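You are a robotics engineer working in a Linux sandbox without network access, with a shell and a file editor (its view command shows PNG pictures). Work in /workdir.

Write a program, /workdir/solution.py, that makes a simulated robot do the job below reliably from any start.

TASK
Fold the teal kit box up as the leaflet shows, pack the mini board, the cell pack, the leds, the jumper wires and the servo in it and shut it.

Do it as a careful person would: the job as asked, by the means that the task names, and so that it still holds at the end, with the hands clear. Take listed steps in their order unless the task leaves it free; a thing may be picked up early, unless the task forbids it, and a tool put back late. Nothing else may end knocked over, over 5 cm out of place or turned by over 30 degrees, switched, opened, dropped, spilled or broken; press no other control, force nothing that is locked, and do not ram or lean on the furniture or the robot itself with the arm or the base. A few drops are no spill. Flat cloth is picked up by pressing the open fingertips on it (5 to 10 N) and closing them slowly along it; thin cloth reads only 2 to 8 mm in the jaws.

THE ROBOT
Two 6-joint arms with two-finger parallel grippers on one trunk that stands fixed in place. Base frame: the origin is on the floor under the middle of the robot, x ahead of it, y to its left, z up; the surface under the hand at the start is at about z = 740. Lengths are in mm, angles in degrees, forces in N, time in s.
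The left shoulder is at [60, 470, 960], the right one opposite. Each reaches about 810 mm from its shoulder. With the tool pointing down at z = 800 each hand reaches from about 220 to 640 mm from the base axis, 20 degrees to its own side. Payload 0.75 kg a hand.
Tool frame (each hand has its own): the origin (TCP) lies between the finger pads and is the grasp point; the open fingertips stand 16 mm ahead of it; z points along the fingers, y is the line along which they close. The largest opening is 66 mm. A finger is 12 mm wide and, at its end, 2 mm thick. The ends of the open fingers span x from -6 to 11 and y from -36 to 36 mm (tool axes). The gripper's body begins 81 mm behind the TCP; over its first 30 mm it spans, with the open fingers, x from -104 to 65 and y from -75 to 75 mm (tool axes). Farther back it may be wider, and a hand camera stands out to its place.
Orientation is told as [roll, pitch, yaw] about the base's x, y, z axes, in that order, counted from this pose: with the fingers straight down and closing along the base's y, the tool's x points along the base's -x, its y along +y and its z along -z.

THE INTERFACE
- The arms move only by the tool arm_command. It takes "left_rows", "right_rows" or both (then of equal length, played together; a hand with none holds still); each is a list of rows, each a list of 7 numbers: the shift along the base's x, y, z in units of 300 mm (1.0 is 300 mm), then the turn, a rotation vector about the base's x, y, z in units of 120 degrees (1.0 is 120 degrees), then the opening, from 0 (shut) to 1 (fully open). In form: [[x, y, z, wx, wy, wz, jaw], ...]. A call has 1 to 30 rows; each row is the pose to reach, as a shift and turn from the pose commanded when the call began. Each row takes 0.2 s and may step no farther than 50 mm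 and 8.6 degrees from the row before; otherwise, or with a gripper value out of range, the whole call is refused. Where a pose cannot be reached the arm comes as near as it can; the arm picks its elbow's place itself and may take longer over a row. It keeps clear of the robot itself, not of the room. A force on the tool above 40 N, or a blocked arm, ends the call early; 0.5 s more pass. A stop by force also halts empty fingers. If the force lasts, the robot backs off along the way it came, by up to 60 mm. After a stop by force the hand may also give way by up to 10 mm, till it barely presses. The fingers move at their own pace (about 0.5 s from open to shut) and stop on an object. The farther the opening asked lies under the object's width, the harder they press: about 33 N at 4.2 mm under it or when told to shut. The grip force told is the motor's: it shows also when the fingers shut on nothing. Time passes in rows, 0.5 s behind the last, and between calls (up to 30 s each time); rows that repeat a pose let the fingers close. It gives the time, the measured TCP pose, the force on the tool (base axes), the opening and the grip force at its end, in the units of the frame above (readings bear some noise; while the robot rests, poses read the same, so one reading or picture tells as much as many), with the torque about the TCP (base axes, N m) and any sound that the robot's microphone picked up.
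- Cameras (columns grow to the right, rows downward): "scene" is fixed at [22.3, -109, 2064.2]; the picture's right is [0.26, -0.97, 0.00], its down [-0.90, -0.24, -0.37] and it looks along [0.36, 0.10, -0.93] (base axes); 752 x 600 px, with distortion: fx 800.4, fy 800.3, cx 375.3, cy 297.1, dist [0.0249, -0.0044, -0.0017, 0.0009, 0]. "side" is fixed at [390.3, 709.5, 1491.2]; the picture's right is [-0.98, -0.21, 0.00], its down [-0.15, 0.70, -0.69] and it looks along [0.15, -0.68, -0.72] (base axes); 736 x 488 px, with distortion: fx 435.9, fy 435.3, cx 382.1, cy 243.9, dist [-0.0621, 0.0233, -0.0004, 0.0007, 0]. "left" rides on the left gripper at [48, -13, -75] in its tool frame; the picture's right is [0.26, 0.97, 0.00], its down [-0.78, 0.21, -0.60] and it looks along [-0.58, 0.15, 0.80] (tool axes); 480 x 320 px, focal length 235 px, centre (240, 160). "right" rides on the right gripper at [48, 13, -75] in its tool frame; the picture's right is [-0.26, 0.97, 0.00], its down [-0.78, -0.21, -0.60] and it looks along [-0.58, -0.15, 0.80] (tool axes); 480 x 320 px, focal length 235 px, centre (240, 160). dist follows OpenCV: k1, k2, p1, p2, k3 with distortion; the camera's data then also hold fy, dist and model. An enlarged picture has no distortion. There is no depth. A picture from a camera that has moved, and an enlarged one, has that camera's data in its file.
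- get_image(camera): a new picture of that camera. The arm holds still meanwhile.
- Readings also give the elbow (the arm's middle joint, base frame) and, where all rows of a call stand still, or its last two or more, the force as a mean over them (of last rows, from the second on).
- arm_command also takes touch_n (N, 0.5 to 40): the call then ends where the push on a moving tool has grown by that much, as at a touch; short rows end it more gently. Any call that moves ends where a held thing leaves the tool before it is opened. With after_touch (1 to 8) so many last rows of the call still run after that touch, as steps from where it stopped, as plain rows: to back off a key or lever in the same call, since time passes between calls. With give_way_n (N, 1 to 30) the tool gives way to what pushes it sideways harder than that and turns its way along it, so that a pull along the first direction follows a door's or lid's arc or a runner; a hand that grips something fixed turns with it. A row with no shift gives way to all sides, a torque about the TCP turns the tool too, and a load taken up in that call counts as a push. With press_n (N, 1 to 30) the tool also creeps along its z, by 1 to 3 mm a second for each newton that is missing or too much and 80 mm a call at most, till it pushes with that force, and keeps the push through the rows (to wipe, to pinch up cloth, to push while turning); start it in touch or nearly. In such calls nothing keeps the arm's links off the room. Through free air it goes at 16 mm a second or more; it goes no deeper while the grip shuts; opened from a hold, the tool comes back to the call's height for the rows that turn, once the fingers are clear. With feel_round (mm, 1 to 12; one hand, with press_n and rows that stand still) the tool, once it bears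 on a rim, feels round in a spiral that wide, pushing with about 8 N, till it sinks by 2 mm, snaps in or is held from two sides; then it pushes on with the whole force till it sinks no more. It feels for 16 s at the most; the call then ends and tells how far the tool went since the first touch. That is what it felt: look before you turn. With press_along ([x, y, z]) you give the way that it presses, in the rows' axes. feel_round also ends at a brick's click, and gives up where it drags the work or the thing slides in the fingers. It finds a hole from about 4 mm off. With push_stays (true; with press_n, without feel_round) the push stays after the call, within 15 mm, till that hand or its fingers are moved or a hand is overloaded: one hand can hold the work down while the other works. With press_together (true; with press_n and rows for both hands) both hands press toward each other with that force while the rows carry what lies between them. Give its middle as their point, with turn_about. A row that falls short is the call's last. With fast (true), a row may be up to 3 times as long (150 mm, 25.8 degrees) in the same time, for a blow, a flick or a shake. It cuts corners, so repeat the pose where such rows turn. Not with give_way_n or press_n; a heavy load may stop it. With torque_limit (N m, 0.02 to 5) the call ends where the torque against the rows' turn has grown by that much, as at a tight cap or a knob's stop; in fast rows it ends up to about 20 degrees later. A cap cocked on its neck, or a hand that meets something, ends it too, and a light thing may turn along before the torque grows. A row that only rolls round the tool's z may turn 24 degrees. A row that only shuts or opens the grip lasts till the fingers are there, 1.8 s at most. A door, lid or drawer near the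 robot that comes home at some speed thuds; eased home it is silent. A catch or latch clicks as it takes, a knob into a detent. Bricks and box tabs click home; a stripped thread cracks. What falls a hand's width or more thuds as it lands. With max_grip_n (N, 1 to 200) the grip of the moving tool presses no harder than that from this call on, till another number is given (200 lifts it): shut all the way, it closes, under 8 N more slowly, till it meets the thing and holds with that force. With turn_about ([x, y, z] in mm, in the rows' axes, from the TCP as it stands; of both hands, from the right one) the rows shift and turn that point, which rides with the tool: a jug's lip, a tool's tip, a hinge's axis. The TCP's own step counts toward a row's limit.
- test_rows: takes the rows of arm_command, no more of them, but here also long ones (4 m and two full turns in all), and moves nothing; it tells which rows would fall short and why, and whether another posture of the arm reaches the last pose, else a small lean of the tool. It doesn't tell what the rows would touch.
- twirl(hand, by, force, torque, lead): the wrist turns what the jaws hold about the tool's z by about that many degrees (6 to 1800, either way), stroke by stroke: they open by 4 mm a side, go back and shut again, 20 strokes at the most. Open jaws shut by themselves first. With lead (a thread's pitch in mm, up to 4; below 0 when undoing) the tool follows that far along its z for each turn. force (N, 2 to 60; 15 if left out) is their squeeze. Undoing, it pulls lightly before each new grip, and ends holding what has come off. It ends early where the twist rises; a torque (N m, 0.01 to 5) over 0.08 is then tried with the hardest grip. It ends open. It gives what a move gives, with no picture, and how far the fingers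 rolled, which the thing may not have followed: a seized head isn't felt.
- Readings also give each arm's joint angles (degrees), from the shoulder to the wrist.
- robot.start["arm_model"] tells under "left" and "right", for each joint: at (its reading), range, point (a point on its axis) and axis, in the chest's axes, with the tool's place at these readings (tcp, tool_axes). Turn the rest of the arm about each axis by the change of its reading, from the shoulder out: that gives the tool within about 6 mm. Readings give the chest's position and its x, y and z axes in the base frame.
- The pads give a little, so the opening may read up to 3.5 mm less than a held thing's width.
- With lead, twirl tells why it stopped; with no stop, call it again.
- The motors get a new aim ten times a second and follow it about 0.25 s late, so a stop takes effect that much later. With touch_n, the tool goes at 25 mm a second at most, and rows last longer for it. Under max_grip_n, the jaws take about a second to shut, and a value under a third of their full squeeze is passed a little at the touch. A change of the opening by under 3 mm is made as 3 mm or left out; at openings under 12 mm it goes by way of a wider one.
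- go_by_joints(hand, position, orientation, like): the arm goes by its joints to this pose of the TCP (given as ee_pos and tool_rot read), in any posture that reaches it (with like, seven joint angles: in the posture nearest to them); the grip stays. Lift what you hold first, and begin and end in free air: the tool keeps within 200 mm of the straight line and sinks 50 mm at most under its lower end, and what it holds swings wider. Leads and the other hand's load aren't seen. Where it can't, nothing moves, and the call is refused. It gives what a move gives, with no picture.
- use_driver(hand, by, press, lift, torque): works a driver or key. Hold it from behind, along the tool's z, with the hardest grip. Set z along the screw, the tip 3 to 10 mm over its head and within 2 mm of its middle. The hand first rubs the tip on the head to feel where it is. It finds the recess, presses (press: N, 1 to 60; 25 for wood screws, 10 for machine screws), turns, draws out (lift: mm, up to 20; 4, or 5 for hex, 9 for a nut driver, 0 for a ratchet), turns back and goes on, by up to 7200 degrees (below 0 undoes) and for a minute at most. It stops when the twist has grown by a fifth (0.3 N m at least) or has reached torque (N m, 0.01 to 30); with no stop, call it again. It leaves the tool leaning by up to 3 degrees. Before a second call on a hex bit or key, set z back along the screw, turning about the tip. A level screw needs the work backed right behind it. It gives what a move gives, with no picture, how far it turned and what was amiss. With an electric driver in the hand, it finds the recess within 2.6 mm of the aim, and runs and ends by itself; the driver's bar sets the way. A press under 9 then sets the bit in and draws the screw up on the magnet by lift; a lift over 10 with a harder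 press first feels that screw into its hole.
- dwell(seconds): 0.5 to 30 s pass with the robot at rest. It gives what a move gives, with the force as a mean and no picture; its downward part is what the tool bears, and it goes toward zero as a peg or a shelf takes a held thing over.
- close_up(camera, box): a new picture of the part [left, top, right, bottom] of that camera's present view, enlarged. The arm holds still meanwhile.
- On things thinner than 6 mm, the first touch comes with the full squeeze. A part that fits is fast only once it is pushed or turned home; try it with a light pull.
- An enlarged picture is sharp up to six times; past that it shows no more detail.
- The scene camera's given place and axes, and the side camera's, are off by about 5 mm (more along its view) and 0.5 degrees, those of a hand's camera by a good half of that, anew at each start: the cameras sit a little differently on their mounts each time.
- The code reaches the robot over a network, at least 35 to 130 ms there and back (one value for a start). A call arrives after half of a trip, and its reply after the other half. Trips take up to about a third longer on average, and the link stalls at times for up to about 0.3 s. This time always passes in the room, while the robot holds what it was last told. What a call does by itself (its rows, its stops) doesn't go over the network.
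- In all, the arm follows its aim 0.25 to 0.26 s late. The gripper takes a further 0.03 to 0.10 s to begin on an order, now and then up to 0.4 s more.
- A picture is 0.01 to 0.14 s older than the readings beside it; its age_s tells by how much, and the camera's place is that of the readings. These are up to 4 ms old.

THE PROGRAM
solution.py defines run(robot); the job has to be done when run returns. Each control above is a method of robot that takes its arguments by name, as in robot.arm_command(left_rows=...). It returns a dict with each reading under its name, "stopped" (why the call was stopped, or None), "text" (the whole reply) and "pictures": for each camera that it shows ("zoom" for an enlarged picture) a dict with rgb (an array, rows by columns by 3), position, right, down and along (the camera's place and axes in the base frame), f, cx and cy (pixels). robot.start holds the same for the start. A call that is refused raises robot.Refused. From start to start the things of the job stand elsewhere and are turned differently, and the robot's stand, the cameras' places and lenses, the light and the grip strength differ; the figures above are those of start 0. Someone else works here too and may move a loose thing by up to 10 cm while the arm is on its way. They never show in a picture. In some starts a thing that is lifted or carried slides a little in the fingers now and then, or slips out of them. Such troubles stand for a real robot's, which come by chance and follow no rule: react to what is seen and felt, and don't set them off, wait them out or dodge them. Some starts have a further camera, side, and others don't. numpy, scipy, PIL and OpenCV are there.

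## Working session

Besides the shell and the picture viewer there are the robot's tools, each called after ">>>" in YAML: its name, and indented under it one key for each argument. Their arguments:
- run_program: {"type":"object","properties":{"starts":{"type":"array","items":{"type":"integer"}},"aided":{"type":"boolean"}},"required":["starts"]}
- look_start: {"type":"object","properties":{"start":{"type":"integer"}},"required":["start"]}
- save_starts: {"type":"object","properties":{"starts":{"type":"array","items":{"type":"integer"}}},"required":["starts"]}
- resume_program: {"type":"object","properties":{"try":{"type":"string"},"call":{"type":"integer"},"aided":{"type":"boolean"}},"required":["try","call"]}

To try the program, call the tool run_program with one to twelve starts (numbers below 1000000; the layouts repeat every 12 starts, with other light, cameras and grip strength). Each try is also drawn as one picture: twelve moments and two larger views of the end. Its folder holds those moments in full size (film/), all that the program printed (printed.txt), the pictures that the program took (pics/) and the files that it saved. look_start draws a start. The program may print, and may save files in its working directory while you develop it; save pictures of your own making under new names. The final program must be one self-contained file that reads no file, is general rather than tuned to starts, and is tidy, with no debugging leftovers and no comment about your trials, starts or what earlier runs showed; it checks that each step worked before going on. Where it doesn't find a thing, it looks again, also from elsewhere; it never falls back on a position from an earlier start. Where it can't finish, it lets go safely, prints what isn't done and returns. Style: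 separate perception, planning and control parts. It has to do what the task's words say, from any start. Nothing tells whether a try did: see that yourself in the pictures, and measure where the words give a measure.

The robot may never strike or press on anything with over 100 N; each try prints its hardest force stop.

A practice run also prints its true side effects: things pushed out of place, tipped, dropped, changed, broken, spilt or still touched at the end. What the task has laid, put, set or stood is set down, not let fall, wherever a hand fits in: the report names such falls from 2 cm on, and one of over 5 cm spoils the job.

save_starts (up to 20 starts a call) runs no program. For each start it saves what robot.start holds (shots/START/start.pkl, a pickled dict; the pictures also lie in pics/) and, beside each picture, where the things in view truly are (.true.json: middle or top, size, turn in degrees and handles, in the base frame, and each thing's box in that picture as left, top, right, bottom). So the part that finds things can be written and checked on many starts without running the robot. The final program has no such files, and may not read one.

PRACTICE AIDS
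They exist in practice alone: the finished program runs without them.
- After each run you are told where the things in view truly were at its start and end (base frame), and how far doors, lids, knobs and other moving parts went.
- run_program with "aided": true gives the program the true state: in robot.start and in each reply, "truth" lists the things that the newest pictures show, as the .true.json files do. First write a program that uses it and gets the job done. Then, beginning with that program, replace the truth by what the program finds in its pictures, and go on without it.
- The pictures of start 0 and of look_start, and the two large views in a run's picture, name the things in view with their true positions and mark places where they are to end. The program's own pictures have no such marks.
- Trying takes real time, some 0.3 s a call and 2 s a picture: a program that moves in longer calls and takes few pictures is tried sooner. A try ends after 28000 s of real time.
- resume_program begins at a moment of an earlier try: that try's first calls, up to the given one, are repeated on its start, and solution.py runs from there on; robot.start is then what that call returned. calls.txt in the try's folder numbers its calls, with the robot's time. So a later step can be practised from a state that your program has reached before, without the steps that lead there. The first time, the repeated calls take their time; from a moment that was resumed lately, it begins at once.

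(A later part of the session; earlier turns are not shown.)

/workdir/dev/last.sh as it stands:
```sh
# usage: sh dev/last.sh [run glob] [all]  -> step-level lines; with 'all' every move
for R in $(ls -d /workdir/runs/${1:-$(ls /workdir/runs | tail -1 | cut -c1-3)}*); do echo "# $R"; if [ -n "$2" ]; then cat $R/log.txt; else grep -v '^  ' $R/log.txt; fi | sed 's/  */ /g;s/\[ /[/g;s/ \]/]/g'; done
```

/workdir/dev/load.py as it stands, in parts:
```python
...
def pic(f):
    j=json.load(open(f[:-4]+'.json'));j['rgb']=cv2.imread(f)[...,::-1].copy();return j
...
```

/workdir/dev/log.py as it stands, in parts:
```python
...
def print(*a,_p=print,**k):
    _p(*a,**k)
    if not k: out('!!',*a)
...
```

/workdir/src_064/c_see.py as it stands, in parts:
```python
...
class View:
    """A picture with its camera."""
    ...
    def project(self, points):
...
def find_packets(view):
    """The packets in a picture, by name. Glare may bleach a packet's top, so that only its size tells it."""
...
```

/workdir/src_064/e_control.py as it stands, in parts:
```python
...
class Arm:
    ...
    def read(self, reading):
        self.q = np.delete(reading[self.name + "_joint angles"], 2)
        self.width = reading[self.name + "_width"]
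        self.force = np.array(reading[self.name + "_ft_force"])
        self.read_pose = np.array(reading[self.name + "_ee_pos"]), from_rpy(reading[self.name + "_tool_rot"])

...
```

View /workdir/runs/064_start300/film.png

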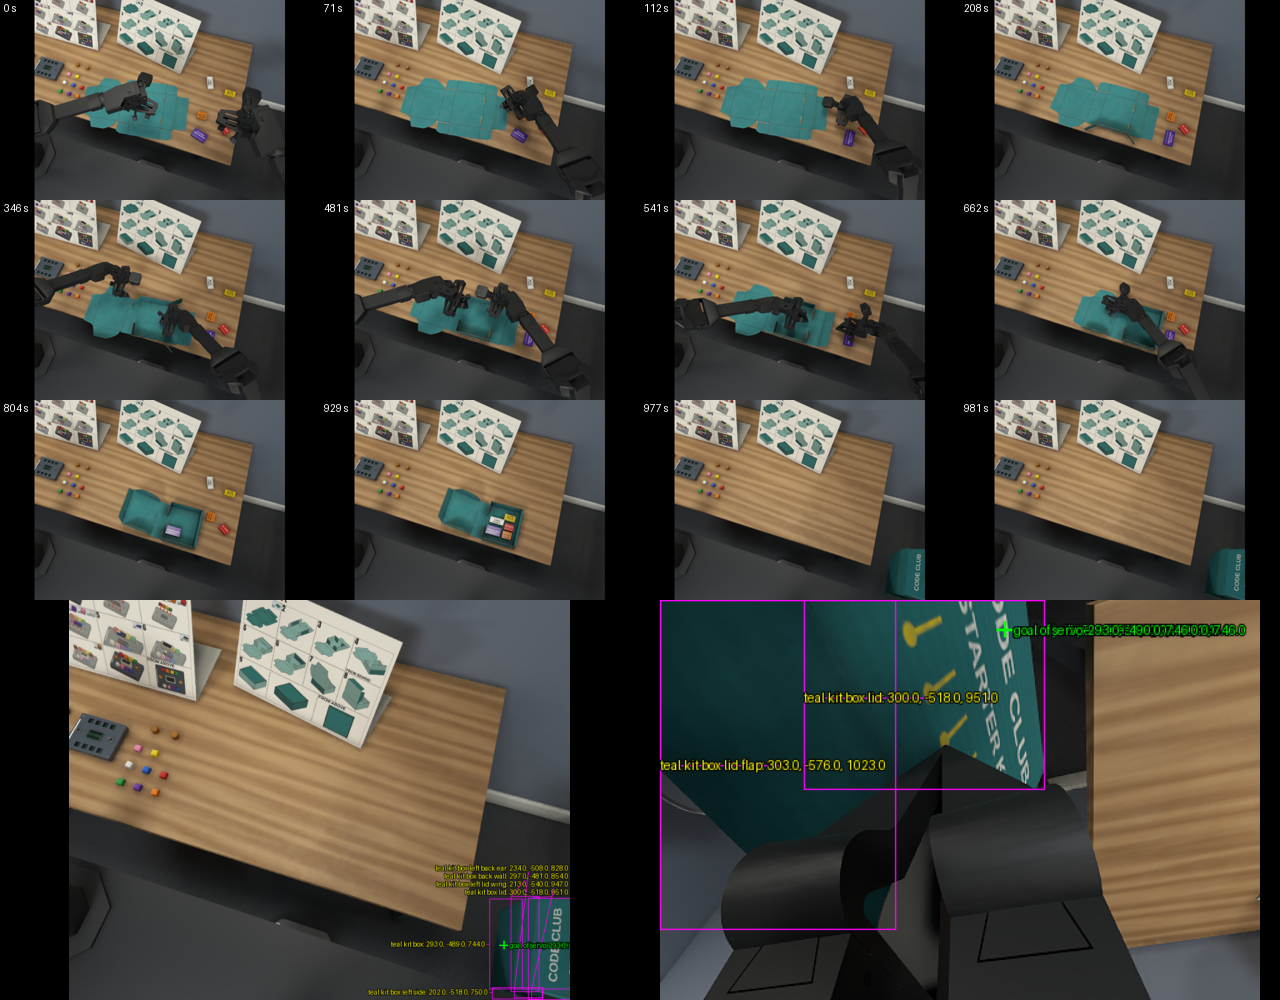

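```bash
cd /workdir && for r in runs/056_* runs/064_*; do echo "$r: $(sh dev/last.sh ${r#runs/} all | awk '/shut the lid/{f=1} f' | grep -E 'shut_lid' | sed -n '5,10p' | sed -E 's/^ *[0-9]+ shut_lid:[0-9]+ //; s/[LR] [-0-9,]+ e/e/g; s/ F [-0-9,]+//g; s/box\([^)]*\)//; s/[nf]be=[0-9]+ //g' | tr '\n' ';')"; done | cut -c6-260
```

```text
056_start156: e -0,-0,-1 | BW=88 TK=97 LID=70 ;e -1,3,-6 e -0,1,-1 |  TK=95 LID=77 ;e 0,4,-6 e -1,2,-2 | LID=80 ;e 1,4,-5 e -2,4,-2 | TK=93 LID=84 ;e -2,-1,-2 | ;e 1,3,-6 | LID=91 ;
056_start157: e 0,-1,-3 | BW=89 LID=70 TK=103 ;e -1,2,-5 e 0,0,-3 |  BW=86 LID=77 ;e -1,3,-4 e -0,1,-2 | LID=80 ;e -1,3,-4 e -1,1,-2 | LID=84 TK=97 ;e 0,0,-1 | TK=93 ;e -0,3,-5 | LID=91 TK=88 ;
056_start158: 
056_start159: 
056_start160: e -1,1,-2 | BW=87 TK=103 LID=69 ;e -2,2,-5 e -2,2,-1 | LID=75 ;e -3,1,-5 e -2,2,-2 | LID=78 ;e -2,1,-4 e -2,2,-1 | TK=100 LID=81 ;e -2,-0,-2 | TK=94 ;e -2,1,-6 |  TK=90 LID=89 ;
056_start161: 
056_start162: e 1,-3,-2 | BW=86 LID=75 TK=90 ;e 1,4,-3 e 3,-3,-2 |  TK=92 ;e 2,4,-4 e 2,-2,-2 | LID=80 TK=94 ;e 2,3,-4 e -0,0,-1 | LID=85 ;e -1,0,-2 | ;e 2,4,-4 | BW=88 LID=92 TK=88 ;
056_start163: e 1,-2,-2 |  BW=86 LID=74 TK=91 ;e -0,3,-2 e 3,-2,-2 |  ;e 2,3,-3 e 3,-0,-1 | LID=79 TK=94 ;e 1,3,-3 e 1,2,-1 | LID=84 ;e -0,-1,-3 | ;e 2,3,-4 | BW=88 LID=92 TK=88 ;
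056_start164: e 0,-3,-1 | BW=86 TK=96 LID=73 ;e -1,3,-6 e 1,-2,-1 |  TK=95 LID=78 ;e 0,4,-5 e -0,-2,-2 | LID=81 ;e 0,3,-4 e 0,0,-2 | TK=93 LID=85 ;e 1,0,-3 | ;e 1,3,-5 | TK=88 LID=92 ;
056_start166: 
056_start167: e -0,-0,-2 | BW=86 LID=72 TK=101 ;e -1,2,-4 e -0,1,-1 |  LID=76 ;e -1,3,-4 e -1,2,-1 | LID=79 TK=104 ;e 0,3,-3 e -1,2,-1 | LID=83 TK=98 ;e -1,-1,-2 | TK=93 ;e -0,3,-6 | LID=92 ;
056_start201: e 0,1,-2 | LID=68 TK=108 ;e -2,2,-4 e 0,1,-3 |  BW=88 LID=73 ;e -1,2,-3 e -1,1,-2 | LID=77 TK=110 ;e -2,0,-1 e -1,2,-1 | BW=90 LID=79 ;e -1,1,-2 | LID=82 TK=96 ;e -2,1,-5 | LID=90 TK=90 ;
064_start158: e -1,-0,-2 |  BW=86 LID=72 TK=97 ;e -2,3,-6 e -1,1,-1 |  LID=76 TK=99 ;e -2,2,-5 e -0,1,-1 | LID=79 ;e -1,3,-5 e -0,2,-2 | LID=82 TK=96 ;e -0,-0,-2 | TK=94 ;e -1,3,-6 | BW=88 LID=90 TK=90 ;
064_start159: e 1,-1,-1 | BW=86 LID=74 TK=98 ;e -1,3,-6 e 0,-1,-2 | LID=78 TK=101 ;e -1,3,-6 e -0,0,-1 | LID=80 ;e 0,3,-4 e -0,0,-2 | LID=84 TK=95 ;e 0,2,-2 | TK=93 ;e -0,2,-4 | BW=88 LID=89 TK=90 ;
064_start161: e 1,-1,-1 | BW=86 LID=74 TK=97 ;e -3,2,-6 e 1,-0,-1 |  LID=77 TK=100 ;e -2,3,-5 e -0,0,-2 | LID=80 ;e -1,2,-4 e 0,1,-1 | LID=83 TK=97 ;e 0,-0,-2 | TK=93 ;e -2,2,-6 | BW=88 LID=91 TK=89 ;
064_start166: e 1,1,-1 | BW=87 LID=70 TK=101 ;e -1,2,-5 e -1,2,-1 | LID=76 TK=99 ;e -1,2,-4 e -1,1,-2 |  LID=79 ;e -0,2,-4 e -2,2,-2 | LID=83 TK=96 ;e -1,1,-2 | TK=93 ;e -0,2,-5 | LID=91 TK=88 ;
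064_start300: e 3,-4,-0 | BW=87 TK=86 LID=74 ;e 1,3,-1 e 5,-6,-0 | ;e 1,-0,3 e 5,-6,-0 |  BW=90 TK=95 LID=70 ;e 3,-0,7 e 4,-3,0 |  TK=99 ;e -2,0,-3 |  TK=97 ;e 5,-3,13 |  ;
064_start301: 
064_start304: e 0,-0,-4 | BW=89 TK=104 LID=69 ;e -1,2,-4 e -0,1,-2 |  BW=86 LID=76 ;e -1,3,-4 e -0,2,-1 | LID=79 ;e -1,2,-3 e -0,2,-1 | TK=98 LID=83 ;e -1,-2,-3 | TK=93 ;e -1,2,-6 | BW=88 TK=89 LID=91 ;
064_start305: e 3,-3,-1 | BW=86 LID=75 TK=87 ;e 0,4,-3 e 3,-4,-1 |  ;e 0,3,-4 e 1,-1,-1 | LID=80 TK=94 ;e 0,3,-4 e -1,2,-1 | LID=85 TK=92 ;e -2,0,-2 | ;e 1,3,-4 | BW=88 LID=92 ;
064_start307: e 2,-2,-2 | BW=87 LID=72 TK=98 ;e -1,3,-5 e 3,-1,-1 |  LID=77 TK=96 ;e -1,3,-4 e 1,0,-2 | LID=80 ;e -0,3,-4 e -0,1,-1 | LID=84 TK=93 ;e -1,-2,-3 | ;e -0,4,-5 | LID=91 TK=89 ;
064_start308: e -1,0,-2 | BW=89 TK=104 LID=68 ;e -3,2,-5 e -1,2,-1 | BW=87 LID=74 ;e -2,1,-5 e -2,2,-1 | LID=77 ;e -2,1,-3 e -2,3,-1 | TK=102 LID=80 ;e -0,-0,-2 | TK=95 ;e -1,1,-5 | TK=91 LID=88 ;
064_start309: e 1,0,-3 | BW=87 LID=71 TK=101 ;e -3,2,-5 e 1,0,-1 |  LID=76 ;e -3,2,-6 e -0,1,-2 | LID=79 ;e -2,1,-4 e -1,1,-1 | LID=83 TK=97 ;e -1,-0,-2 | TK=93 ;e -2,1,-5 | LID=89 TK=90 ;
064_start311: e 0,1,-2 | BW=86 LID=72 TK=98 ;e -0,4,-5 e -1,2,-1 |  LID=75 ;e 0,4,-5 e -1,1,-2 | LID=79 ;e -0,3,-4 e -1,2,-2 | LID=82 TK=94 ;e -1,-1,-2 | ;e 0,3,-7 | BW=88 LID=91 ;
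```

```bash
cd /workdir && cat src/g_pack.py; sh dev/last.sh 064_start301 all | awk '/== .*pack the/{f=1} f' | head -60 | cut -c1-160
```

```text
# ======================================================================== packing

class Packer:
    """The right hand's work with the packets."""

    def __init__(self, rig, eyes):
        self.rig, self.eyes, self.arm = rig, eyes, rig.right

    def heights(self, without, box=None):
        others = [p for name, p in self.eyes.packets.items() if name != without]
        return height_map(self.eyes.table, box or self.eyes.box, others)

    def level(self, packet):
        """The height of what the packet lies on."""
        return CARD * Plan.read(Plan.covered([self.eyes.box.hulls()["floor"]]), packet.origin)

    def stow(self, name):
        """Put a packet into the box; one that is out of easy reach is brought nearer first."""
        heights = self.heights(name)
        if not self.transfer(name, slots(self.eyes.box, self.eyes.packets[name], heights)[:12], heights):
            self.put_aside(name, Plan.distance(Plan.covered(self.eyes.box.hulls().values())) < 45)

    def put_aside(self, name, zone):
        """Take a packet to a free place on the table, outside a zone."""
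        heights, packet = self.heights(name), self.eyes.packets[name]
        if not self.transfer(name, free_spots(self.arm, packet, self.eyes.table, heights, zone), heights):
            self.slide(packet, heights)

    def hover(self, tip, R, jaw=OPENING):
        height = max(tip[2] - TABLE, 55) if np.linalg.norm((tip - self.arm.tip)[:2]) < 60 else 110
        self.rig.travel("right", tip, R, jaw, height, self.arm.model.joints(tip, R)[0])

    def transfer(self, name, goals, heights):
        """Pick a packet up and set it down at one of the goals; False if there is no way to do so."""
        eyes, packet = self.eyes, self.eyes.packets[name]
        for _ in range(4):
            plan = plan_transfer(self.arm, packet, self.level(packet), goals, heights)
            if not plan:
                return False
            take, put, goal, above = plan
            self.hover(above, take.R)
            seen = eyes.packet_near(packet)
            if not seen:
                eyes.packed.pop(name, None)
                raise Trouble(f"the {name} is no longer where it was")
            seen = seen.put(Frame(*seen.origin[:2], packet.yaw + wrap(seen.yaw - packet.yaw, 180)))
            if seen.is_near(packet, 10, 8) and (seen.size == packet.size).all():
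                break
            packet = seen
        else:
            raise Trouble(f"the {name} does not stay in one place")
        eyes.packed.pop(name, None)
        take.tip, take.R = seen.at(packet.local(take.tip)), seen.R @ packet.R.T @ take.R
        self.carry(name, take, put, heights, self.level(goal) > 0)
        if self.level(goal):
            self.hover(viewing_place(self.arm, put, 75), put.R)
            eyes.packed[name] = eyes.packet_near(packet.put(goal)) or packet.put(goal), eyes.box
        return True

    def holds(self, grasp):
        return grasp.width - 6 < self.arm.width < grasp.width + 4

    def check_hold(self, name, grasp):
        if not self.holds(grasp):
            raise Trouble(f"the {name} is not in the fingers")

    def carry(self, name, take, put, heights, into_box):
        """Grip, carry and set down. In trouble, a packet that is still held goes back to where it was."""
        rig = self.rig
        rig.move(speed=80, right=[Aim(take.tip - 30 * take.R[:, 2], take.R, take.jaw), Aim(take.tip)])
        rig.move(right=Aim(take.tip + np.clip(take.tip - self.arm.tip, -3, 3)))
        rig.move(hold=3, right=Aim(jaw=0))
        try:
            self.check_hold(name, take)
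            rig.move(speed=110, right=carrying_path(take, put, heights))
            self.check_hold(name, take)
            if into_box:
                self.eyes.see_unmoved(5, 3)
        except Trouble:
            if self.holds(take):
                rig.move(speed=80, right=carrying_path(self.arm.aim, take, heights))
                self.set_down(name, take)
            raise
        self.set_down(name, put)

    def set_down(self, name, grasp):
        rig = self.rig
        self.check_hold(name, grasp)
        rig.move(speed=70, hold=1, right=Aim(grasp.tip + 12 * Z))
        self.check_hold(name, grasp)
        aside = np.clip(grasp.tip - self.arm.tip, -3, 3) * [0.6, 0.6, 0]
        rig.move(speed=30, hold=1, right=Aim(grasp.tip + aside))
        rig.move(hold=2, right=Aim(jaw=grasp.jaw))
        rig.move(speed=80, right=Aim(grasp.tip - 62 * grasp.R[:, 2]))

    def search(self):
        """Look over the table with the hand's camera for packets that the scene camera does not show."""
        for x, y in ((380, -140), (520, -100), (560, -260), (480, -400), (340, -380), (420, -260)):
            if len(self.eyes.packets) == len(PACKETS):
                break
            R = tool_axes([0.45, 0.3, -1], [-0.55, 0.83, 0])
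            self.rig.travel("right", self.arm.nearest(np.array([x, y, TABLE + 170]), R), R, OPENING, 170)
            self.eyes.packets = find_packets(self.rig.hand_view("right")[0]) | self.eyes.packets

    def slide(self, packet, heights):
        """Move a packet that cannot be gripped where it lies, with a fingertip on its top."""
        top, step, R = plan_slide(self.arm, packet, self.level(packet), self.eyes.table, heights)
        self.hover(top - 25 * R[:, 2], R, 0)
        seen = self.eyes.packet_near(packet)
        if not seen or not seen.is_near(packet, 10, 181):
            raise Trouble(f"the {packet.name} is no longer where it was")
        top = top + seen.origin - packet.origin
        self.rig.move(speed=30, right=[Aim(top + 5 * Z), Aim(top), Aim(force=-4 * Z),
                                       Aim(top + step, force=unit(step) * 2 - 4 * Z)])
        self.rig.back_off("right", 50)
== 474 pack the leds (sim 748 real 408)
 475 hover:32 R -103,-150,99 e -2,-1,-4 F -1,-2,2 | 
 hand sees leds [5.1 2.7] 0 [48. 34. 17.]
 477 carry:71 R -91,-135,3 e -2,-2,-2 F 2,0,2 | BW=28 
 478 carry:72 R -88,-132,5 e -1,-0,-2 F -2,-2,-1 | 
 479 carry:73 R -87,-132,5 e -0,-0,-2 F -0,0,-0 w32.2 | 
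 480 carry:76 R 1,-35,80 e 0,-1,-3 F -4,-4,0 w32.2 | 
 481 look [403.8 -128.3] 0.2 q0.93 err [0.2 0.1 0.8] ffe=84(90) LID=0(12)
 482 set_down:90 R -1,-36,19 e -2,-2,-1 F -0,-1,3 w32.2 | 
 483 set_down:93 R 1,-34,7 e -1,-1,-1 F -4,-5,2 w32.2 | 
 484 set_down:94 R 1,-33,7 e -2,0,-1 F -3,-4,2 | 
 485 set_down:95 R 0,-35,67 e -1,-1,-3 F 0,-1,-4 | 
 486 hover:32 R -0,-35,81 e -1,-1,-2 F 0,-0,-3 | 
 487 hover:32 R 2,-52,80 e 1,-4,-3 F 5,5,-2 | 
 hand sees leds [1.4 0.1] 1 [48. 34. 17.]
 489 take:100 R 1,-51,166 e 1,-2,-4 F 0,1,-3 | 
 491 look [403.8 -128.4] 0.2 q0.94 err [0.2 0. 0.8] ffe=84(90) LID=0(12)
== 493 pack the mini board (sim 773 real 423)
 494 hover:32 R -20,-137,41 e -4,-2,-1 F 1,1,2 | 
!! scene sees mini board None None None
!! pack the mini board: the mini board is no longer where it was
 497 let_go:111 R -20,-137,109 e -1,-0,-2 F 0,-0,-3 | 
 498 take:100 R -20,-138,167 e -0,-1,-3 F -0,0,-3 | 
 500 look [403.8 -128.4] 0.2 q0.94 err [0.2 -0. 0.8] ffe=84(90) LID=0(12)
== 502 pack the jumper wires (sim 783 real 431)
 503 hover:32 R 98,-149,100 e -5,0,-3 F -3,-2,1 | 
 hand sees jumper wires [-0.4 2.3] 0 [70. 30. 16.]
 505 carry:71 R 88,-142,3 e -2,-0,-2 F 1,1,1 | 
 506 carry:72 R 90,-141,4 e -2,1,-3 F -6,-2,1 | 
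 507 carry:73 R 92,-140,4 e -0,1,-3 F -1,-0,2 | 
!! pack the jumper wires: the jumper wires is not in the fingers
 508 let_go:111 R 90,-139,71 e -2,1,-4 F -1,1,-3 | 
 509 take:100 R 92,-142,167 e -0,-2,-3 F 1,1,-3 | 
 511 look [403.8 -128.5] 0.2 q0.94 err [0.2 -0. 0.8] ffe=84(90) LID=0(12)
== 513 pack the mini board (sim 800 real 441)
 514 hover:32 R -22,-137,41 e -5,-1,-1 F 1,0,1 | 
!! scene sees mini board None None None
!! pack the mini board: the mini board is no longer where it was
 517 let_go:111 R -22,-137,108 e -2,-0,-2 F -0,-0,-3 | 
 518 take:100 R -22,-139,168 e -1,-3,-2 F 0,-1,-2 | 
 520 look [403.8 -128.5] 0.2 q0.95 err [0.2 -0. 0.8] ffe=83(90) LID=-0(12)
== 522 pack the servo (sim 809 real 449)
 523 hover:32 R 166,-178,58 e -2,1,-2 F 0,-0,1 | 
 hand sees servo [2.2 1.6] 0 [44. 36. 18.]
 525 carry:71 R 164,-162,2 e -4,1,-3 F -6,-3,6 | 
 526 carry:72 R 170,-165,5 e -2,-0,-3 F -7,-2,1 | 
 527 carry:73 R 171,-166,4 e -1,-1,-4 F -3,-0,0 w34.8 | 
 528 carry:76 R -45,-37,79 e -2,-1,-4 F 5,4,-2 w34.8 | 
 529 look [403.8 -128.5] 0.2 q0.94 err [0.2 -0.1 0.8] ffe=83(90) LID=-0(12)
 530 set_down:90 R -47,-37,17 e -4,-1,-3 F 1,1,1 w34.8 | 
 531 set_down:93 R -43,-35,7 e -2,0,-1 F -3,-3,3 w34.8 | 
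 532 set_down:94 R -43,-35,7 e -1,0,-1 F -3,-3,2 | 
 533 set_down:95 R -44,-36,67 e -1,-0,-3 F 0,0,-4 | 
 534 hover:32 R -44,-36,80 e -1,-0,-3 F -0,1,-3 | 
 535 hover:32 R -43,-52,79 e -0,-2,-4 F 4,4,-1 | 
!! scene sees servo None None None
 538 take:100 R -43,-51,167 e -0,-1,-3 F 0,1,-4 | 
 540 look [403.2 -128.7] -0.1 q0.95 err [-0.4 0.7 0.5] ffe=83(90) LID=-0(12)
== 542 pack the jumper wires (sim 836 real 469)
 543 hover:32 R 80,-213,58 e -2,-1,-2 F 1,-0,2 | 
```

```bash
cd /workdir && for r in runs/056_* runs/064_*; do sh dev/last.sh ${r#runs/} all | awk '/shut the lid/{f=1} f' | grep -E 'shut_lid' | sed -n '4p' | grep -o 'LID=[0-9]*'; done | tr '\n' ' '; sed -n '/^def find_packets/,$p' src/c_see.py | head -5; grep -n "def \|^class " src/c_see.py; ls runs/064_start301/pics | grep right | grep png | tail -15 | tr '\n' ' '
```

```text
LID=65 LID=66 LID=62 LID=67 LID=63 LID=66 LID=64 LID=65 LID=61 LID=66 LID=65 LID=64 LID=68 LID=65 LID=66 LID=66 LID=63 LID=64 LID=62 def find_packets(view):
    """The packets in a picture, by name. Glare may bleach a packet's top, so that only its size tells it."""
    glare, found = view.glare(), []
    for name, kind in PACKETS.items():
        plain = view.coloured(kind.hue, kind.saturation) & (view.value > kind.value)
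7:def white_balanced(rgb):
14:class View:
17:    def __init__(self, picture):
31:    def correct(self, pivot, errors):
37:    def depth(self, points):
40:    def scale(self, point):
44:    def project(self, points):
53:    def rays(self, pixels):
59:    def on_level(self, pixels, z):
64:    def across(self, points, along):
70:    def coloured(self, hue, saturation):
75:    def wood(self):
78:    def glare(self):
85:    def hide(self, balls):
97:def sample(image, pixels):
103:def robust_fit(residuals, x, spread, scale, rounds=2):
114:class Plan:
123:    def cells(cls, points):
127:    def read(cls, grid, points):
132:    def covered(cls, hulls):
141:    def seen(cls, view, image):
145:    def distance(cls, grid):
150:def cast(origin, rays, placings, depth=None, printed=None):
169:def rim_points(box):
173:def match_edges(view, box, reach):
182:    def lines(i, n):
202:def fit_box(view, box, spreads, reaches, pivot=None):
207:    def guess(x):
212:    def residuals(x):
225:def search_box(view, boxes, turns):
240:def variants(box, doubt):
245:def choose_folds(view, box, doubt):
256:    def mismatch(option):
263:def read_box(view, box, doubts):
279:def fit_packet(view, rough, outline):
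284:    def residuals(d):
291:def outlines(mask):
302:def as_packet(view, name, outline):
313:def find_packets(view):
328:class Table:
331:    def __init__(self, view, own):
347:def find_rim(view, points, outward, reach):
366:def blank_rim(box):
373:def calibrate_arm(model, shots, touches=()):
380:    def place(errors):
384:    def residuals(errors):
397:def angles(low, high, step=1.5):
401:class Eyes:
404:    def __init__(self, rig):
413:    def view(self, points=None, margin=40):
427:    def find_blank(self):
439:    def look(self, *doubts):
455:    def see_unmoved(self, mm=9, degrees=4):
460:    def survey(self):
472:    def packet_near(self, packet):
519_right.png 531_right.png 538_right.png 547_right.png 558_right.png 567_right.png 579_right.png 587_right.png 599_right.png 606_right.png 618_right.png 625_right.png 634_right.png 643_right.png 652_right.png 
```

```bash
cd /workdir && sed -n '225,475p' src/c_see.py
```

```text
def search_box(view, boxes, turns):
    """Which of these boxes, turned by which of these angles and put where, best covers what is teal."""
    seen = Plan.seen(view, np.nan_to_num(view.card, nan=0.5) - 0.5)
    rims = cv2.findContours((seen > 0).astype(np.uint8), cv2.RETR_EXTERNAL, cv2.CHAIN_APPROX_SIMPLE)[0]
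    spectrum = np.fft.rfft2(cv2.drawContours(seen, rims, -1, 0.5, -1), (512, 512))
    found = []
    for box, angle in itertools.product(boxes, turns):
        trial = box.put(box.moved(0, 0, angle))
        shadow = Plan.covered(view.on_level(view.project(h), TABLE) for h in trial.hulls().values())
        score = np.fft.irfft2(spectrum * np.fft.rfft2(shadow, (512, 512)).conj())
        shift = wrap(np.array(np.unravel_index(score.argmax(), score.shape)), 512) * Plan.CELL
        found.append((score.max() - 0.2 * shadow.sum(), box.put(Frame(*(box.origin[:2] + shift), wrap(trial.yaw)))))
    return max(found, key=lambda f: f[0])[1]


def variants(box, doubt):
    """The box with each combination of some doubtful folds (panel: angles)."""
    return [box.folded(dict(zip(doubt, angles))) for angles in itertools.product(*doubt.values())]


def choose_folds(view, box, doubt):
    """The variant of the box that looks most like the picture."""
    options = variants(box, doubt)
    moving = {n for name in doubt for n in carried_by(name)}
    corners = view.project(np.vstack([h for option in options for n, h in option.hulls().items() if n in moving]))
    low, high = corners.min(0) - 5, corners.max(0) + 5
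    pixels = low + (high - low) * np.random.default_rng(0).random((120, 120, 2))
    seen = sample(view.card, pixels).ravel()
    rays, seen = view.rays(pixels)[np.isfinite(seen)], seen[np.isfinite(seen)]
    rest = cast(view.place, rays, {n: p for n, p in box.placings().items() if n not in moving})

    def mismatch(option):
        placings = {n: p for n, p in option.placings().items() if n in moving}
        return np.abs(cast(view.place, rays, placings, *rest)[1] - seen).sum()

    return min(options, key=mismatch)


def read_box(view, box, doubts):
    """The box's place and doubtful folds in a close picture, after the share of its edges that agree."""
    fits = [fit_box(view, b, {}, (10, 5, 2.5)) for b in (box, search_box(view, [box], range(-6, 7, 3)))]
    seen, readings = max(fits, key=lambda fit: fit[1])[0], []
    for _ in range(2):
        for doubt in doubts:
            seen = choose_folds(view, seen, doubt)
        spreads = {name: 0.4 for name, fold in seen.folds.items() if fold}
        spreads |= {name: 1.5 for doubt in doubts for name in doubt}
        seen, agreement, _ = fit_box(view, seen, spreads, (5, 2.5, 2))
        readings.append((agreement, seen))
        if agreement > 0.7 or not doubts:
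            break
    return max(readings, key=lambda r: r[0])


def fit_packet(view, rough, outline):
    """Fit a packet's silhouette to an outline in the picture; gives the mean miss in mm and the packet."""
    ways = np.array([[cos(a), sin(a)] for a in range(0, 360, 10)]).T
    extent, scale = (outline @ ways).max(0), view.scale(rough.origin)

    def residuals(d):
        return ((view.project(rough.put(rough.moved(*d[:3])).points()) @ ways).max(0) + d[3] - extent) / scale

    d, misses = robust_fit(residuals, np.zeros(4), [15, 15, 20, 0.4], 2.0, rounds=4)
    return np.sqrt(np.mean(misses ** 2)), rough.put(rough.moved(*d[:3]))


def outlines(mask):
    """The outlines of the mask's solid, roughly convex patches."""
    mask = cv2.morphologyEx(mask.astype(np.uint8), cv2.MORPH_CLOSE, np.ones((3, 3)))
    contours = cv2.findContours(mask, cv2.RETR_EXTERNAL, cv2.CHAIN_APPROX_SIMPLE)[0]
    mask = cv2.morphologyEx(cv2.drawContours(mask, contours, -1, 1, -1), cv2.MORPH_OPEN, np.ones((3, 3)))
    for contour in cv2.findContours(mask, cv2.RETR_EXTERNAL, cv2.CHAIN_APPROX_SIMPLE)[0]:
        outline = cv2.convexHull(contour)[:, 0].astype(np.float32)
        if len(outline) >= 4 and cv2.contourArea(contour) > 0.6 * cv2.contourArea(outline):
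            yield outline


def as_packet(view, name, outline):
    """The ways in which an outline could be this packet, lying flat or else on a side, each with its miss."""
    size = PACKETS[name].size
    (x, y), sides, angle = cv2.minAreaRect(view.on_level(outline, TABLE + 12)[:, :2].astype(np.float32))
    if max(sides) > 30 and 0.4 < np.prod(sides) / size[:2].prod() < 2.5:
        for order, doubt in (([0, 1, 2], 0), ([0, 2, 1], 1.2), ([1, 2, 0], 1.4)):
            for yaw in (angle, angle + 90):
                miss, packet = fit_packet(view, Packet(name, x, y, yaw, size[order]), outline)
                yield miss + doubt, packet


def find_packets(view):
    """The packets in a picture, by name. Glare may bleach a packet's top, so that only its size tells it."""
    glare, found = view.glare(), []
    for name, kind in PACKETS.items():
        plain = view.coloured(kind.hue, kind.saturation) & (view.value > kind.value)
        paled = glare & view.coloured(np.add(kind.hue, (-6, 6)), (0, kind.saturation[1]))
        for mask, doubt in ((plain, 0), (plain | paled, 0.2), (plain | glare, 0.9)):
            found += [(miss + doubt, p) for outline in outlines(mask) for miss, p in as_packet(view, name, outline)]
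    packets = {}
    for miss, packet in sorted(found, key=lambda f: f[0]):
        if miss < 2.6 and all(np.linalg.norm(packet.origin - p.origin) > 20 for p in packets.values()):
            packets.setdefault(packet.name, packet)
    return packets


class Table:
    """The table top and the other things on it, as one picture shows them."""

    def __init__(self, view, own):
        """own: the hulls of the job's things, which are not counted as other things."""
        wood = Plan.seen(view, view.wood()) > 0.5
        _, labels, stats, _ = cv2.connectedComponentsWithStats(
            cv2.morphologyEx(wood.astype(np.uint8), cv2.MORPH_OPEN, np.ones((3, 3))))
        large = 1 + np.flatnonzero(stats[1:, cv2.CC_STAT_AREA] > 300)
        self.top = Plan.covered([Plan.POINTS[np.isin(labels, large)]])
        self.inside, self.outside = Plan.distance(~self.top), Plan.distance(self.top)
        shadows = Plan.covered(view.on_level(view.project(h), TABLE) for h in own)
        other = (self.inside > 10) & ~wood & (Plan.distance(shadows) > 7)
        other = cv2.morphologyEx(other.astype(np.uint8), cv2.MORPH_OPEN, np.ones((2, 2)))
        _, labels, stats, _ = cv2.connectedComponentsWithStats(other)
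        self.other = other > 0
        self.tall = self.other & (stats[:, cv2.CC_STAT_AREA] > 600)[labels]


def find_rim(view, points, outward, reach):
    """Search up to reach pixels to either side of each point for a step from teal to bare table.

    Gives the indices of the points found, their pixels and the search directions.
    """
    at, normal = view.across(points, np.cross(Z, outward))
    normal *= np.sign(((view.project(points + outward) - at) * normal).sum(1))[:, None]
    steps = np.arange(-reach - 4, reach + 4.1, 0.5)
    line = at[:, None] + normal[:, None] * steps[None, :, None]
    teal, level = sample(view.teal, line), sample(view.teal_level, line)
    on_rim = (teal[:, :-16] > 0.2) & (teal[:, 16:] < -0.12)
    score = np.nan_to_num(np.where(on_rim, level[:, 6:-10] - level[:, 10:-6], 0))
    best = score.argmax(1)
    i = np.flatnonzero((score.max(1) > 15) & (best > 0) & (best < score.shape[1] - 1) & (view.depth(points) > 20))
    a, b, c = (score[i, best[i] + k] for k in (-1, 0, 1))
    offset = steps[8:-8][best[i]] + 0.25 * (a - c) / (a - 2 * b + c - 1e-6)
    return i, at[i] + normal[i] * offset[:, None], normal[i]


def blank_rim(box):
    """Points on the upper rim of the flat blank, with their outward normals."""
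    points, normals = (np.vstack([rim[k] for rim in RIMS.values()]) for k in (0, 1))
    free = [not any(panel.covers(p[:2]) for panel in PANELS.values()) for p in points + 4 * normals]
    return box.at(points[free] + CARD / 2 * Z), box.dir(normals[free])


def calibrate_arm(model, shots, touches=()):
    """Fit an arm's errors to hand pictures (view, joints, mount, box) of the flat blank, and touches (joints, z).

    Gives the number of rim points that agree, and the median miss in pixels.
    """
    rims = [blank_rim(box) for *_, box in shots]

    def place(errors):
        for view, q, mount, _ in shots:
            view.place, view.axes = model.camera(q, mount, errors)

    def residuals(errors):
        place(errors)
        seen = [((shot[0].project(points[i]) - pixel) * normal).sum(1)
                for shot, (points, _), (i, pixel, normal) in zip(shots, rims, found)]
        return np.concatenate(seen + [np.full(20, model.tip(q, errors)[0][2] - z) for q, z in touches])

    for reach in (45, 35, 24, 14, 8, 5, 4):
        place(model.errors)
        found = [find_rim(shot[0], *rim, reach) for shot, rim in zip(shots, rims)]
        model.errors, misses = robust_fit(residuals, model.errors, model.SPREAD / 2, max(0.7, reach / 6))
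    return int((np.abs(misses) < 1.5).sum()), np.median(np.r_[np.abs(misses), 9])


def angles(low, high, step=1.5):
    return np.arange(low, high + 0.01, step)


class Eyes:
    """Keeps track of the box, the packets and the table by the scene camera."""

    def __init__(self, rig):
        self.rig = rig
        self.overview = View(rig.robot.start["pictures"]["scene"])
        self.pivot, self.errors = np.array([400, 0, TABLE]), np.zeros(3)
        self.box = None
        self.packets = {}
        self.packed = {}
        self.table = None

    def view(self, points=None, margin=40):
        """A new picture: the whole scene, or these points enlarged."""
        if points is None:
            picture = self.rig.call("get_image", camera="scene")["pictures"]["scene"]
        else:
            pixels, pad = self.overview.project(points), margin * self.overview.scale(points[0])
            size = np.array(self.overview.card.shape[::-1])
            part = np.r_[np.clip(pixels.min(0) - pad, 0, size - 60), np.clip(pixels.max(0) + pad, 60, size)]
            picture = self.rig.call("close_up", camera="scene", box=part.astype(int).tolist())["pictures"]["zoom"]
        view = View(picture)
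        view.correct(self.pivot, self.errors)
        view.hide(self.rig.bulk())
        return view

    def find_blank(self):
        """Find the flat blank anywhere on the table, and true the camera on its known outline."""
        for _ in range(3):
            view = self.view()
            box = search_box(view, [Box(*self.pivot[:2], 0)], range(-180, 180, 6))
            box = search_box(view, [box], range(-4, 5))
            box, agreement, errors = fit_box(self.view(box.points()), box, {}, (12, 6, 3, 2), self.pivot)
            if agreement > 0.5:
                self.box, self.errors = box, errors
                return
        raise Trouble("the teal blank is not to be seen")

    def look(self, *doubts):
        """Find the box anew. Each doubt (panel: angles) names folds that may have changed."""
        box, readings = self.box, []
        for enough in (0.5, 0.5, 0.45, 0.35):
            flattest = box.folded({name: min(a, key=abs) for doubt in doubts for name, a in doubt.items()})
            agreement, seen = read_box(self.view(np.vstack([box.points(), flattest.points()])), box, doubts)
            readings.append((agreement * (np.linalg.norm(seen.origin - box.origin) < 35), seen))
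            agreement, seen = max(readings, key=lambda r: r[0])
            if agreement > enough:
                self.box = seen
                return seen
            whole = self.view()
            box = search_box(whole, variants(box, doubts[0] if doubts else {}), [0])
            box = search_box(whole, [box], range(-45, 46, 3))
        raise Trouble("the box does not look as it should")

    def see_unmoved(self, mm=9, degrees=4):
        before = self.box
        if not self.look().is_near(before, mm, degrees):
            raise Trouble("the box has moved")

    def survey(self):
        """Find the packets and map the table. Packets that were put into the box go along with it."""
        whole = self.view()
        seen = find_packets(whole)
        places = [p.origin for p in seen.values()]
        if len(seen | self.packed) < len(PACKETS) or not places:
            places += [[x, y, TABLE] for x in (260, 700) for y in (-450, 0)]
        seen |= find_packets(self.view(np.array(places), 70))
        carried = {name: packet.put(packet.carried(box, self.box)) for name, (packet, box) in self.packed.items()}
        self.packets = seen | {name: p for name, p in carried.items() if seen.get(name, p).is_near(p, 30, 181)}
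        self.table = Table(whole, [*self.box.hulls().values(), *(p.points() for p in self.packets.values())])

    def packet_near(self, packet):
        """Look for a packet with the right hand's camera, and else with the scene camera around its last place."""
        return (find_packets(self.rig.hand_view("right")[0]).get(packet.name)
                or find_packets(self.view([packet.origin], 150)).get(packet.name))
```

```bash
cd /workdir && ls runs/064_start301/pics | grep png | tail -60 | tr '\n' ' '; cat dev/mont.py dev/load.py; sed -n 1,112p src/c_see.py
```

```text
517_zoom.png 519_right.png 524_zoom.png 531_right.png 534_zoom.png 535_scene.png 536_zoom.png 538_right.png 539_zoom.png 543_zoom.png 544_scene.png 545_zoom.png 547_right.png 554_zoom.png 555_scene.png 556_zoom.png 558_right.png 559_zoom.png 563_zoom.png 564_scene.png 565_zoom.png 567_right.png 572_zoom.png 579_right.png 580_zoom.png 583_zoom.png 584_scene.png 585_zoom.png 587_right.png 592_zoom.png 599_right.png 602_zoom.png 603_scene.png 604_zoom.png 606_right.png 611_zoom.png 618_right.png 621_zoom.png 622_scene.png 623_zoom.png 625_right.png 626_zoom.png 630_zoom.png 631_scene.png 632_zoom.png 634_right.png 635_zoom.png 639_zoom.png 640_scene.png 641_zoom.png 643_right.png 644_zoom.png 648_zoom.png 649_scene.png 650_zoom.png 652_right.png 653_zoom.png 657_zoom.png 658_scene.png 659_zoom.png import sys,glob
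from PIL import Image,ImageDraw
# mont.py cols width files...
c=int(sys.argv[1]);w=int(sys.argv[2]);fs=sys.argv[3:]
ims=[Image.open(f).convert('RGB') for f in fs]
ims=[i.resize((w,int(i.height*w/i.width)),Image.LANCZOS) for i in ims]
h=max(i.height for i in ims);W=Image.new('RGB',(c*w,h*((len(ims)+c-1)//c)))
for k,i in enumerate(ims):
    i=i.point(lambda x:255*(x/255)**0.65)
    ImageDraw.Draw(i).text((3,3),fs[k].split('/')[-1],fill=(255,255,0));W.paste(i,(k%c*w,k//c*h))
W.save('/tmp/a.png')
import glob,pickle,json,time,os,sys
for _f in sorted(glob.glob('/workdir/src/[a-y]*.py')): exec(compile(open(_f).read(),_f,'exec'))
np.set_printoptions(precision=1,suppress=True,linewidth=200)
def pic(f):
    j=json.load(open(f[:-4]+'.json'));j['rgb']=cv2.imread(f)[...,::-1].copy();return j
def overlay(view,box,k=1):
    im=view.rgb.copy();im[np.isnan(view.card)]//=3
    px=np.stack(np.meshgrid(np.arange(im.shape[1]),np.arange(im.shape[0])),-1)
    m=cast(view.place,view.rays(px),box.placings())[1].reshape(im.shape[:2]).astype(np.uint8)
    im[cv2.morphologyEx(m,cv2.MORPH_GRADIENT,np.ones((2,2)))>0]=(255,0,255);return im

# ======================================================================== perception

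WOOD_COLOUR = np.float32([0.57, 0.45, 0.325])


def white_balanced(rgb):
    """The picture with its colours scaled so that the table's wood looks as it does in plain light."""
    red, green, blue = cv2.split(np.log(rgb + 1))
    wood = (np.abs(green - blue - 0.37) < 0.24) & (np.abs(red - green - 0.2) < 0.3) & (rgb[..., 1] > 25)
    return rgb * (255 * WOOD_COLOUR / np.median(rgb[wood], 0)) if wood.mean() > 0.05 else rgb


class View:
    """A picture with its camera."""

    def __init__(self, picture):
        self.rgb = picture["rgb"]
        self.place = np.array(picture["position"], float)
        self.axes = Rotation.from_matrix(np.array([picture[k] for k in ("right", "down", "along")]).T).as_matrix()
        self.given = self.place, self.axes
        self.focal = np.array([picture["f"], picture.get("fy", picture["f"])], float)
        self.centre = np.array([picture["cx"], picture["cy"]], float)
        self.dist = np.array(picture.get("dist", [0] * 5), float)
        smooth = white_balanced(cv2.GaussianBlur(self.rgb.astype(np.float32), (0, 0), 0.7))
        self.hue, self.saturation, self.value = cv2.split(cv2.cvtColor(smooth / 255, cv2.COLOR_RGB2HSV))
        self.teal_level = 2 * (smooth[..., 1:].min(-1) - smooth[..., 0])
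        self.teal = self.teal_level / (smooth.sum(-1) + 30)
        self.card = np.clip(self.teal / 0.2, 0, 1)

    def correct(self, pivot, errors):
        """Tilt the camera about a point (two angles) and lift it."""
        R = turn([errors[0], errors[1], 0])
        self.place = pivot + R @ (self.given[0] - pivot) + errors[2] * Z
        self.axes = R @ self.given[1]

    def depth(self, points):
        return (np.asarray(points, float) - self.place) @ self.axes[:, 2]

    def scale(self, point):
        """Pixels per millimetre at a point."""
        return self.focal[0] / self.depth(point)

    def project(self, points):
        d = (np.asarray(points, float) - self.place) @ self.axes
        z = np.maximum(d[..., 2], 1e-3)
        x, y, k = d[..., 0] / z, d[..., 1] / z, self.dist
        r = np.minimum(x * x + y * y, 2.5)
        g = 1 + r * (k[0] + r * (k[1] + r * k[4]))
        return np.stack([x * g + 2 * k[2] * x * y + k[3] * (r + 2 * x * x),
                         y * g + k[2] * (r + 2 * y * y) + 2 * k[3] * x * y], -1) * self.focal + self.centre

    def rays(self, pixels):
        flat = (np.asarray(pixels, float).reshape(-1, 2) - self.centre) / self.focal
        if self.dist.any():
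            flat = cv2.undistortPoints(flat[:, None], np.eye(3), self.dist)[:, 0]
        return np.c_[flat, np.ones(len(flat))] @ self.axes.T

    def on_level(self, pixels, z):
        """Where the pixels' rays meet a level plane."""
        rays = self.rays(pixels)
        return self.place + rays * ((z - self.place[2]) / rays[:, 2:])

    def across(self, points, along):
        """The pixels of points on an edge, and the edge's unit normals in the picture."""
        at = self.project(points)
        tangent = self.project(points + along) - at
        return at, np.c_[tangent[:, 1], -tangent[:, 0]] / (np.linalg.norm(tangent, axis=1)[:, None] + 1e-9)

    def coloured(self, hue, saturation):
        middle, half = (hue[0] + hue[1]) / 2, (hue[1] - hue[0]) / 2
        return ((np.abs(wrap(self.hue - middle)) <= half) & (self.value > 0.08)
                & (self.saturation >= saturation[0]) & (self.saturation <= saturation[1]))

    def wood(self):
        return self.coloured((18, 43), (0.22, 0.64))

    def glare(self):
        """What is much brighter than the wood around it."""
        wood = self.wood().astype(np.float32)
        width = (int(150 * self.focal[0] * max(-self.axes[2, 2], 0.5) / max(self.place[2] - TABLE, 60)),) * 2
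        around = (cv2.blur(self.value * wood, width) + 0.02 * WOOD_COLOUR[0]) / (cv2.blur(wood, width) + 0.02)
        return (self.value > 1.22 * around) & (self.teal < 0.08)

    def hide(self, balls):
        """Mark as unknown what is grey within these balls (middle, radius): the robot's arms."""
        near = np.zeros(self.card.shape, np.uint8)
        for middle, radius in balls:
            if self.depth(middle) > radius:
                cv2.circle(near, np.clip(self.project(middle), -9999, 9999).astype(int).tolist(),
                           int(radius * self.scale(middle)), 1, -1)
        width = 3 + 2 * int(2 * self.scale(TABLE * Z + 400 * X))
        grey = cv2.morphologyEx(near & (np.abs(self.teal) < 0.14), cv2.MORPH_OPEN, np.ones((width, width)))
        self.card[cv2.dilate(grey, np.ones((width, width))) > 0] = np.nan


def sample(image, pixels):
    pixels = np.clip(pixels, -9999, 9999).astype(np.float32)
    return cv2.remap(image, pixels[..., 0], pixels[..., 1], cv2.INTER_LINEAR,
                     borderMode=cv2.BORDER_CONSTANT, borderValue=(np.nan,) * 4)


def robust_fit(residuals, x, spread, scale, rounds=2):
    """Gauss-Newton with outliers weighed down and a prior of the given spread about zero."""
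    prior = 1 / np.asarray(spread, float) ** 2
    for _ in range(rounds):
        r = residuals(x)
        J = np.array([(residuals(x + 1e-3 * e) - r) / 1e-3 for e in np.eye(len(x))]).T
        w = 1 / (1 + (r / scale) ** 2) / max(1.0, scale) ** 2
        x = x - np.linalg.solve(J.T @ (J * w[:, None]) + np.diag(prior), J.T @ (w * r) + prior * x)
    return x, residuals(x)
```

```bash
cd /workdir && cd runs/064_start301/pics && python3 /workdir/dev/mont.py 2 640 625_right.png 626_zoom.png 623_zoom.png 579_right.png; cd /workdir; sed -n '/^PACKETS/,/^class Packet/p;/^Kind/,/^$/p' src/b_box.py; cat > /tmp/t.py <<'E'
exec(open('/workdir/dev/load.py').read())
for n in ('625_right','626_zoom','623_zoom','622_scene'):
    v=View(pic(f'/workdir/runs/064_start301/pics/{n}.png'))
    px=v.project([[384,-261,757]])[0].astype(int)
    print(n,px,v.rgb.shape,{k:(p.origin[:2],round(p.yaw)) for k,p in find_packets(v).items()})
    try:
        for dx in (-20,0,20):
            x,y=v.project([[384+dx,-261-15,757]])[0].astype(int);print(v.rgb[y,x],v.hue[y,x],v.saturation[y,x],v.value[y,x])
    except Exception as e: print(e)
E
python3 /tmp/t.py
```

```text
PACKETS = {"mini board": Kind((72, 44, 17), (240, 295), (0.16, 1), 0.1, (-38, 33)),
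           "cell pack": Kind((54, 32, 16), (43, 68), (0.45, 1), 0.1, (45, -28)),
           "leds": Kind((48, 34, 17), (-16, 12), (0.33, 1), 0.1, (1, -34)),
           "jumper wires": Kind((70, 30, 16), (-180, 180), (0, 0.2), 0.42, (12, 34)),
           "servo": Kind((44, 36, 18), (18, 39), (0.61, 1), 0.1, (-43, -36))}


class Packet(Frame):
625_right [243 122] (320, 480, 3) {}
[ 88  70 126] 257.97485 0.51556957 0.5097622
[40 32 53] 260.85846 0.3862753 0.2715585
[34 29 29] 344.94287 0.14544968 0.1450283
626_zoom [379 300] (599, 752, 3) {'leds': (array([ 402.2, -165.8]), 91), 'cell pack': (array([ 447.6, -157.1]), 90), 'servo': (array([ 357.3, -162.4]), 89), 'jumper wires': (array([ 411.1, -100.2]), 91)}
[20 19 21] 251.55559 0.19409178 0.107929856
[20 20 21] 239.8027 0.06601008 0.10125643
[27 27 26] 122.57295 0.017258946 0.1289097
623_zoom [580 394] (599, 752, 3) {'leds': (array([ 402.2, -165.8]), 91), 'cell pack': (array([ 447.6, -157. ]), 90), 'mini board': (array([ 384.7, -261.8]), 0), 'jumper wires': (array([411.1, -99.4]), 91), 'servo': (array([ 357.4, -162.5]), 90)}
[ 73  46 121] 259.3185 0.6657611 0.52038133
[ 68  39 117] 259.22256 0.68157214 0.5295105
[ 69  39 119] 259.74808 0.6904263 0.53014666
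622_scene [492 305] (600, 752, 3) {'leds': (array([ 403.1, -165.6]), 91), 'jumper wires': (array([412.4, -98.6]), 91), 'mini board': (array([ 385.5, -261.6]), 1), 'cell pack': (array([ 448.3, -156.7]), 91)}
[ 89  59 132] 261.12155 0.5103025 0.5667674
[ 66  36 114] 260.4935 0.5838692 0.51558876
[ 83  51 128] 261.15298 0.55405927 0.5431324
```

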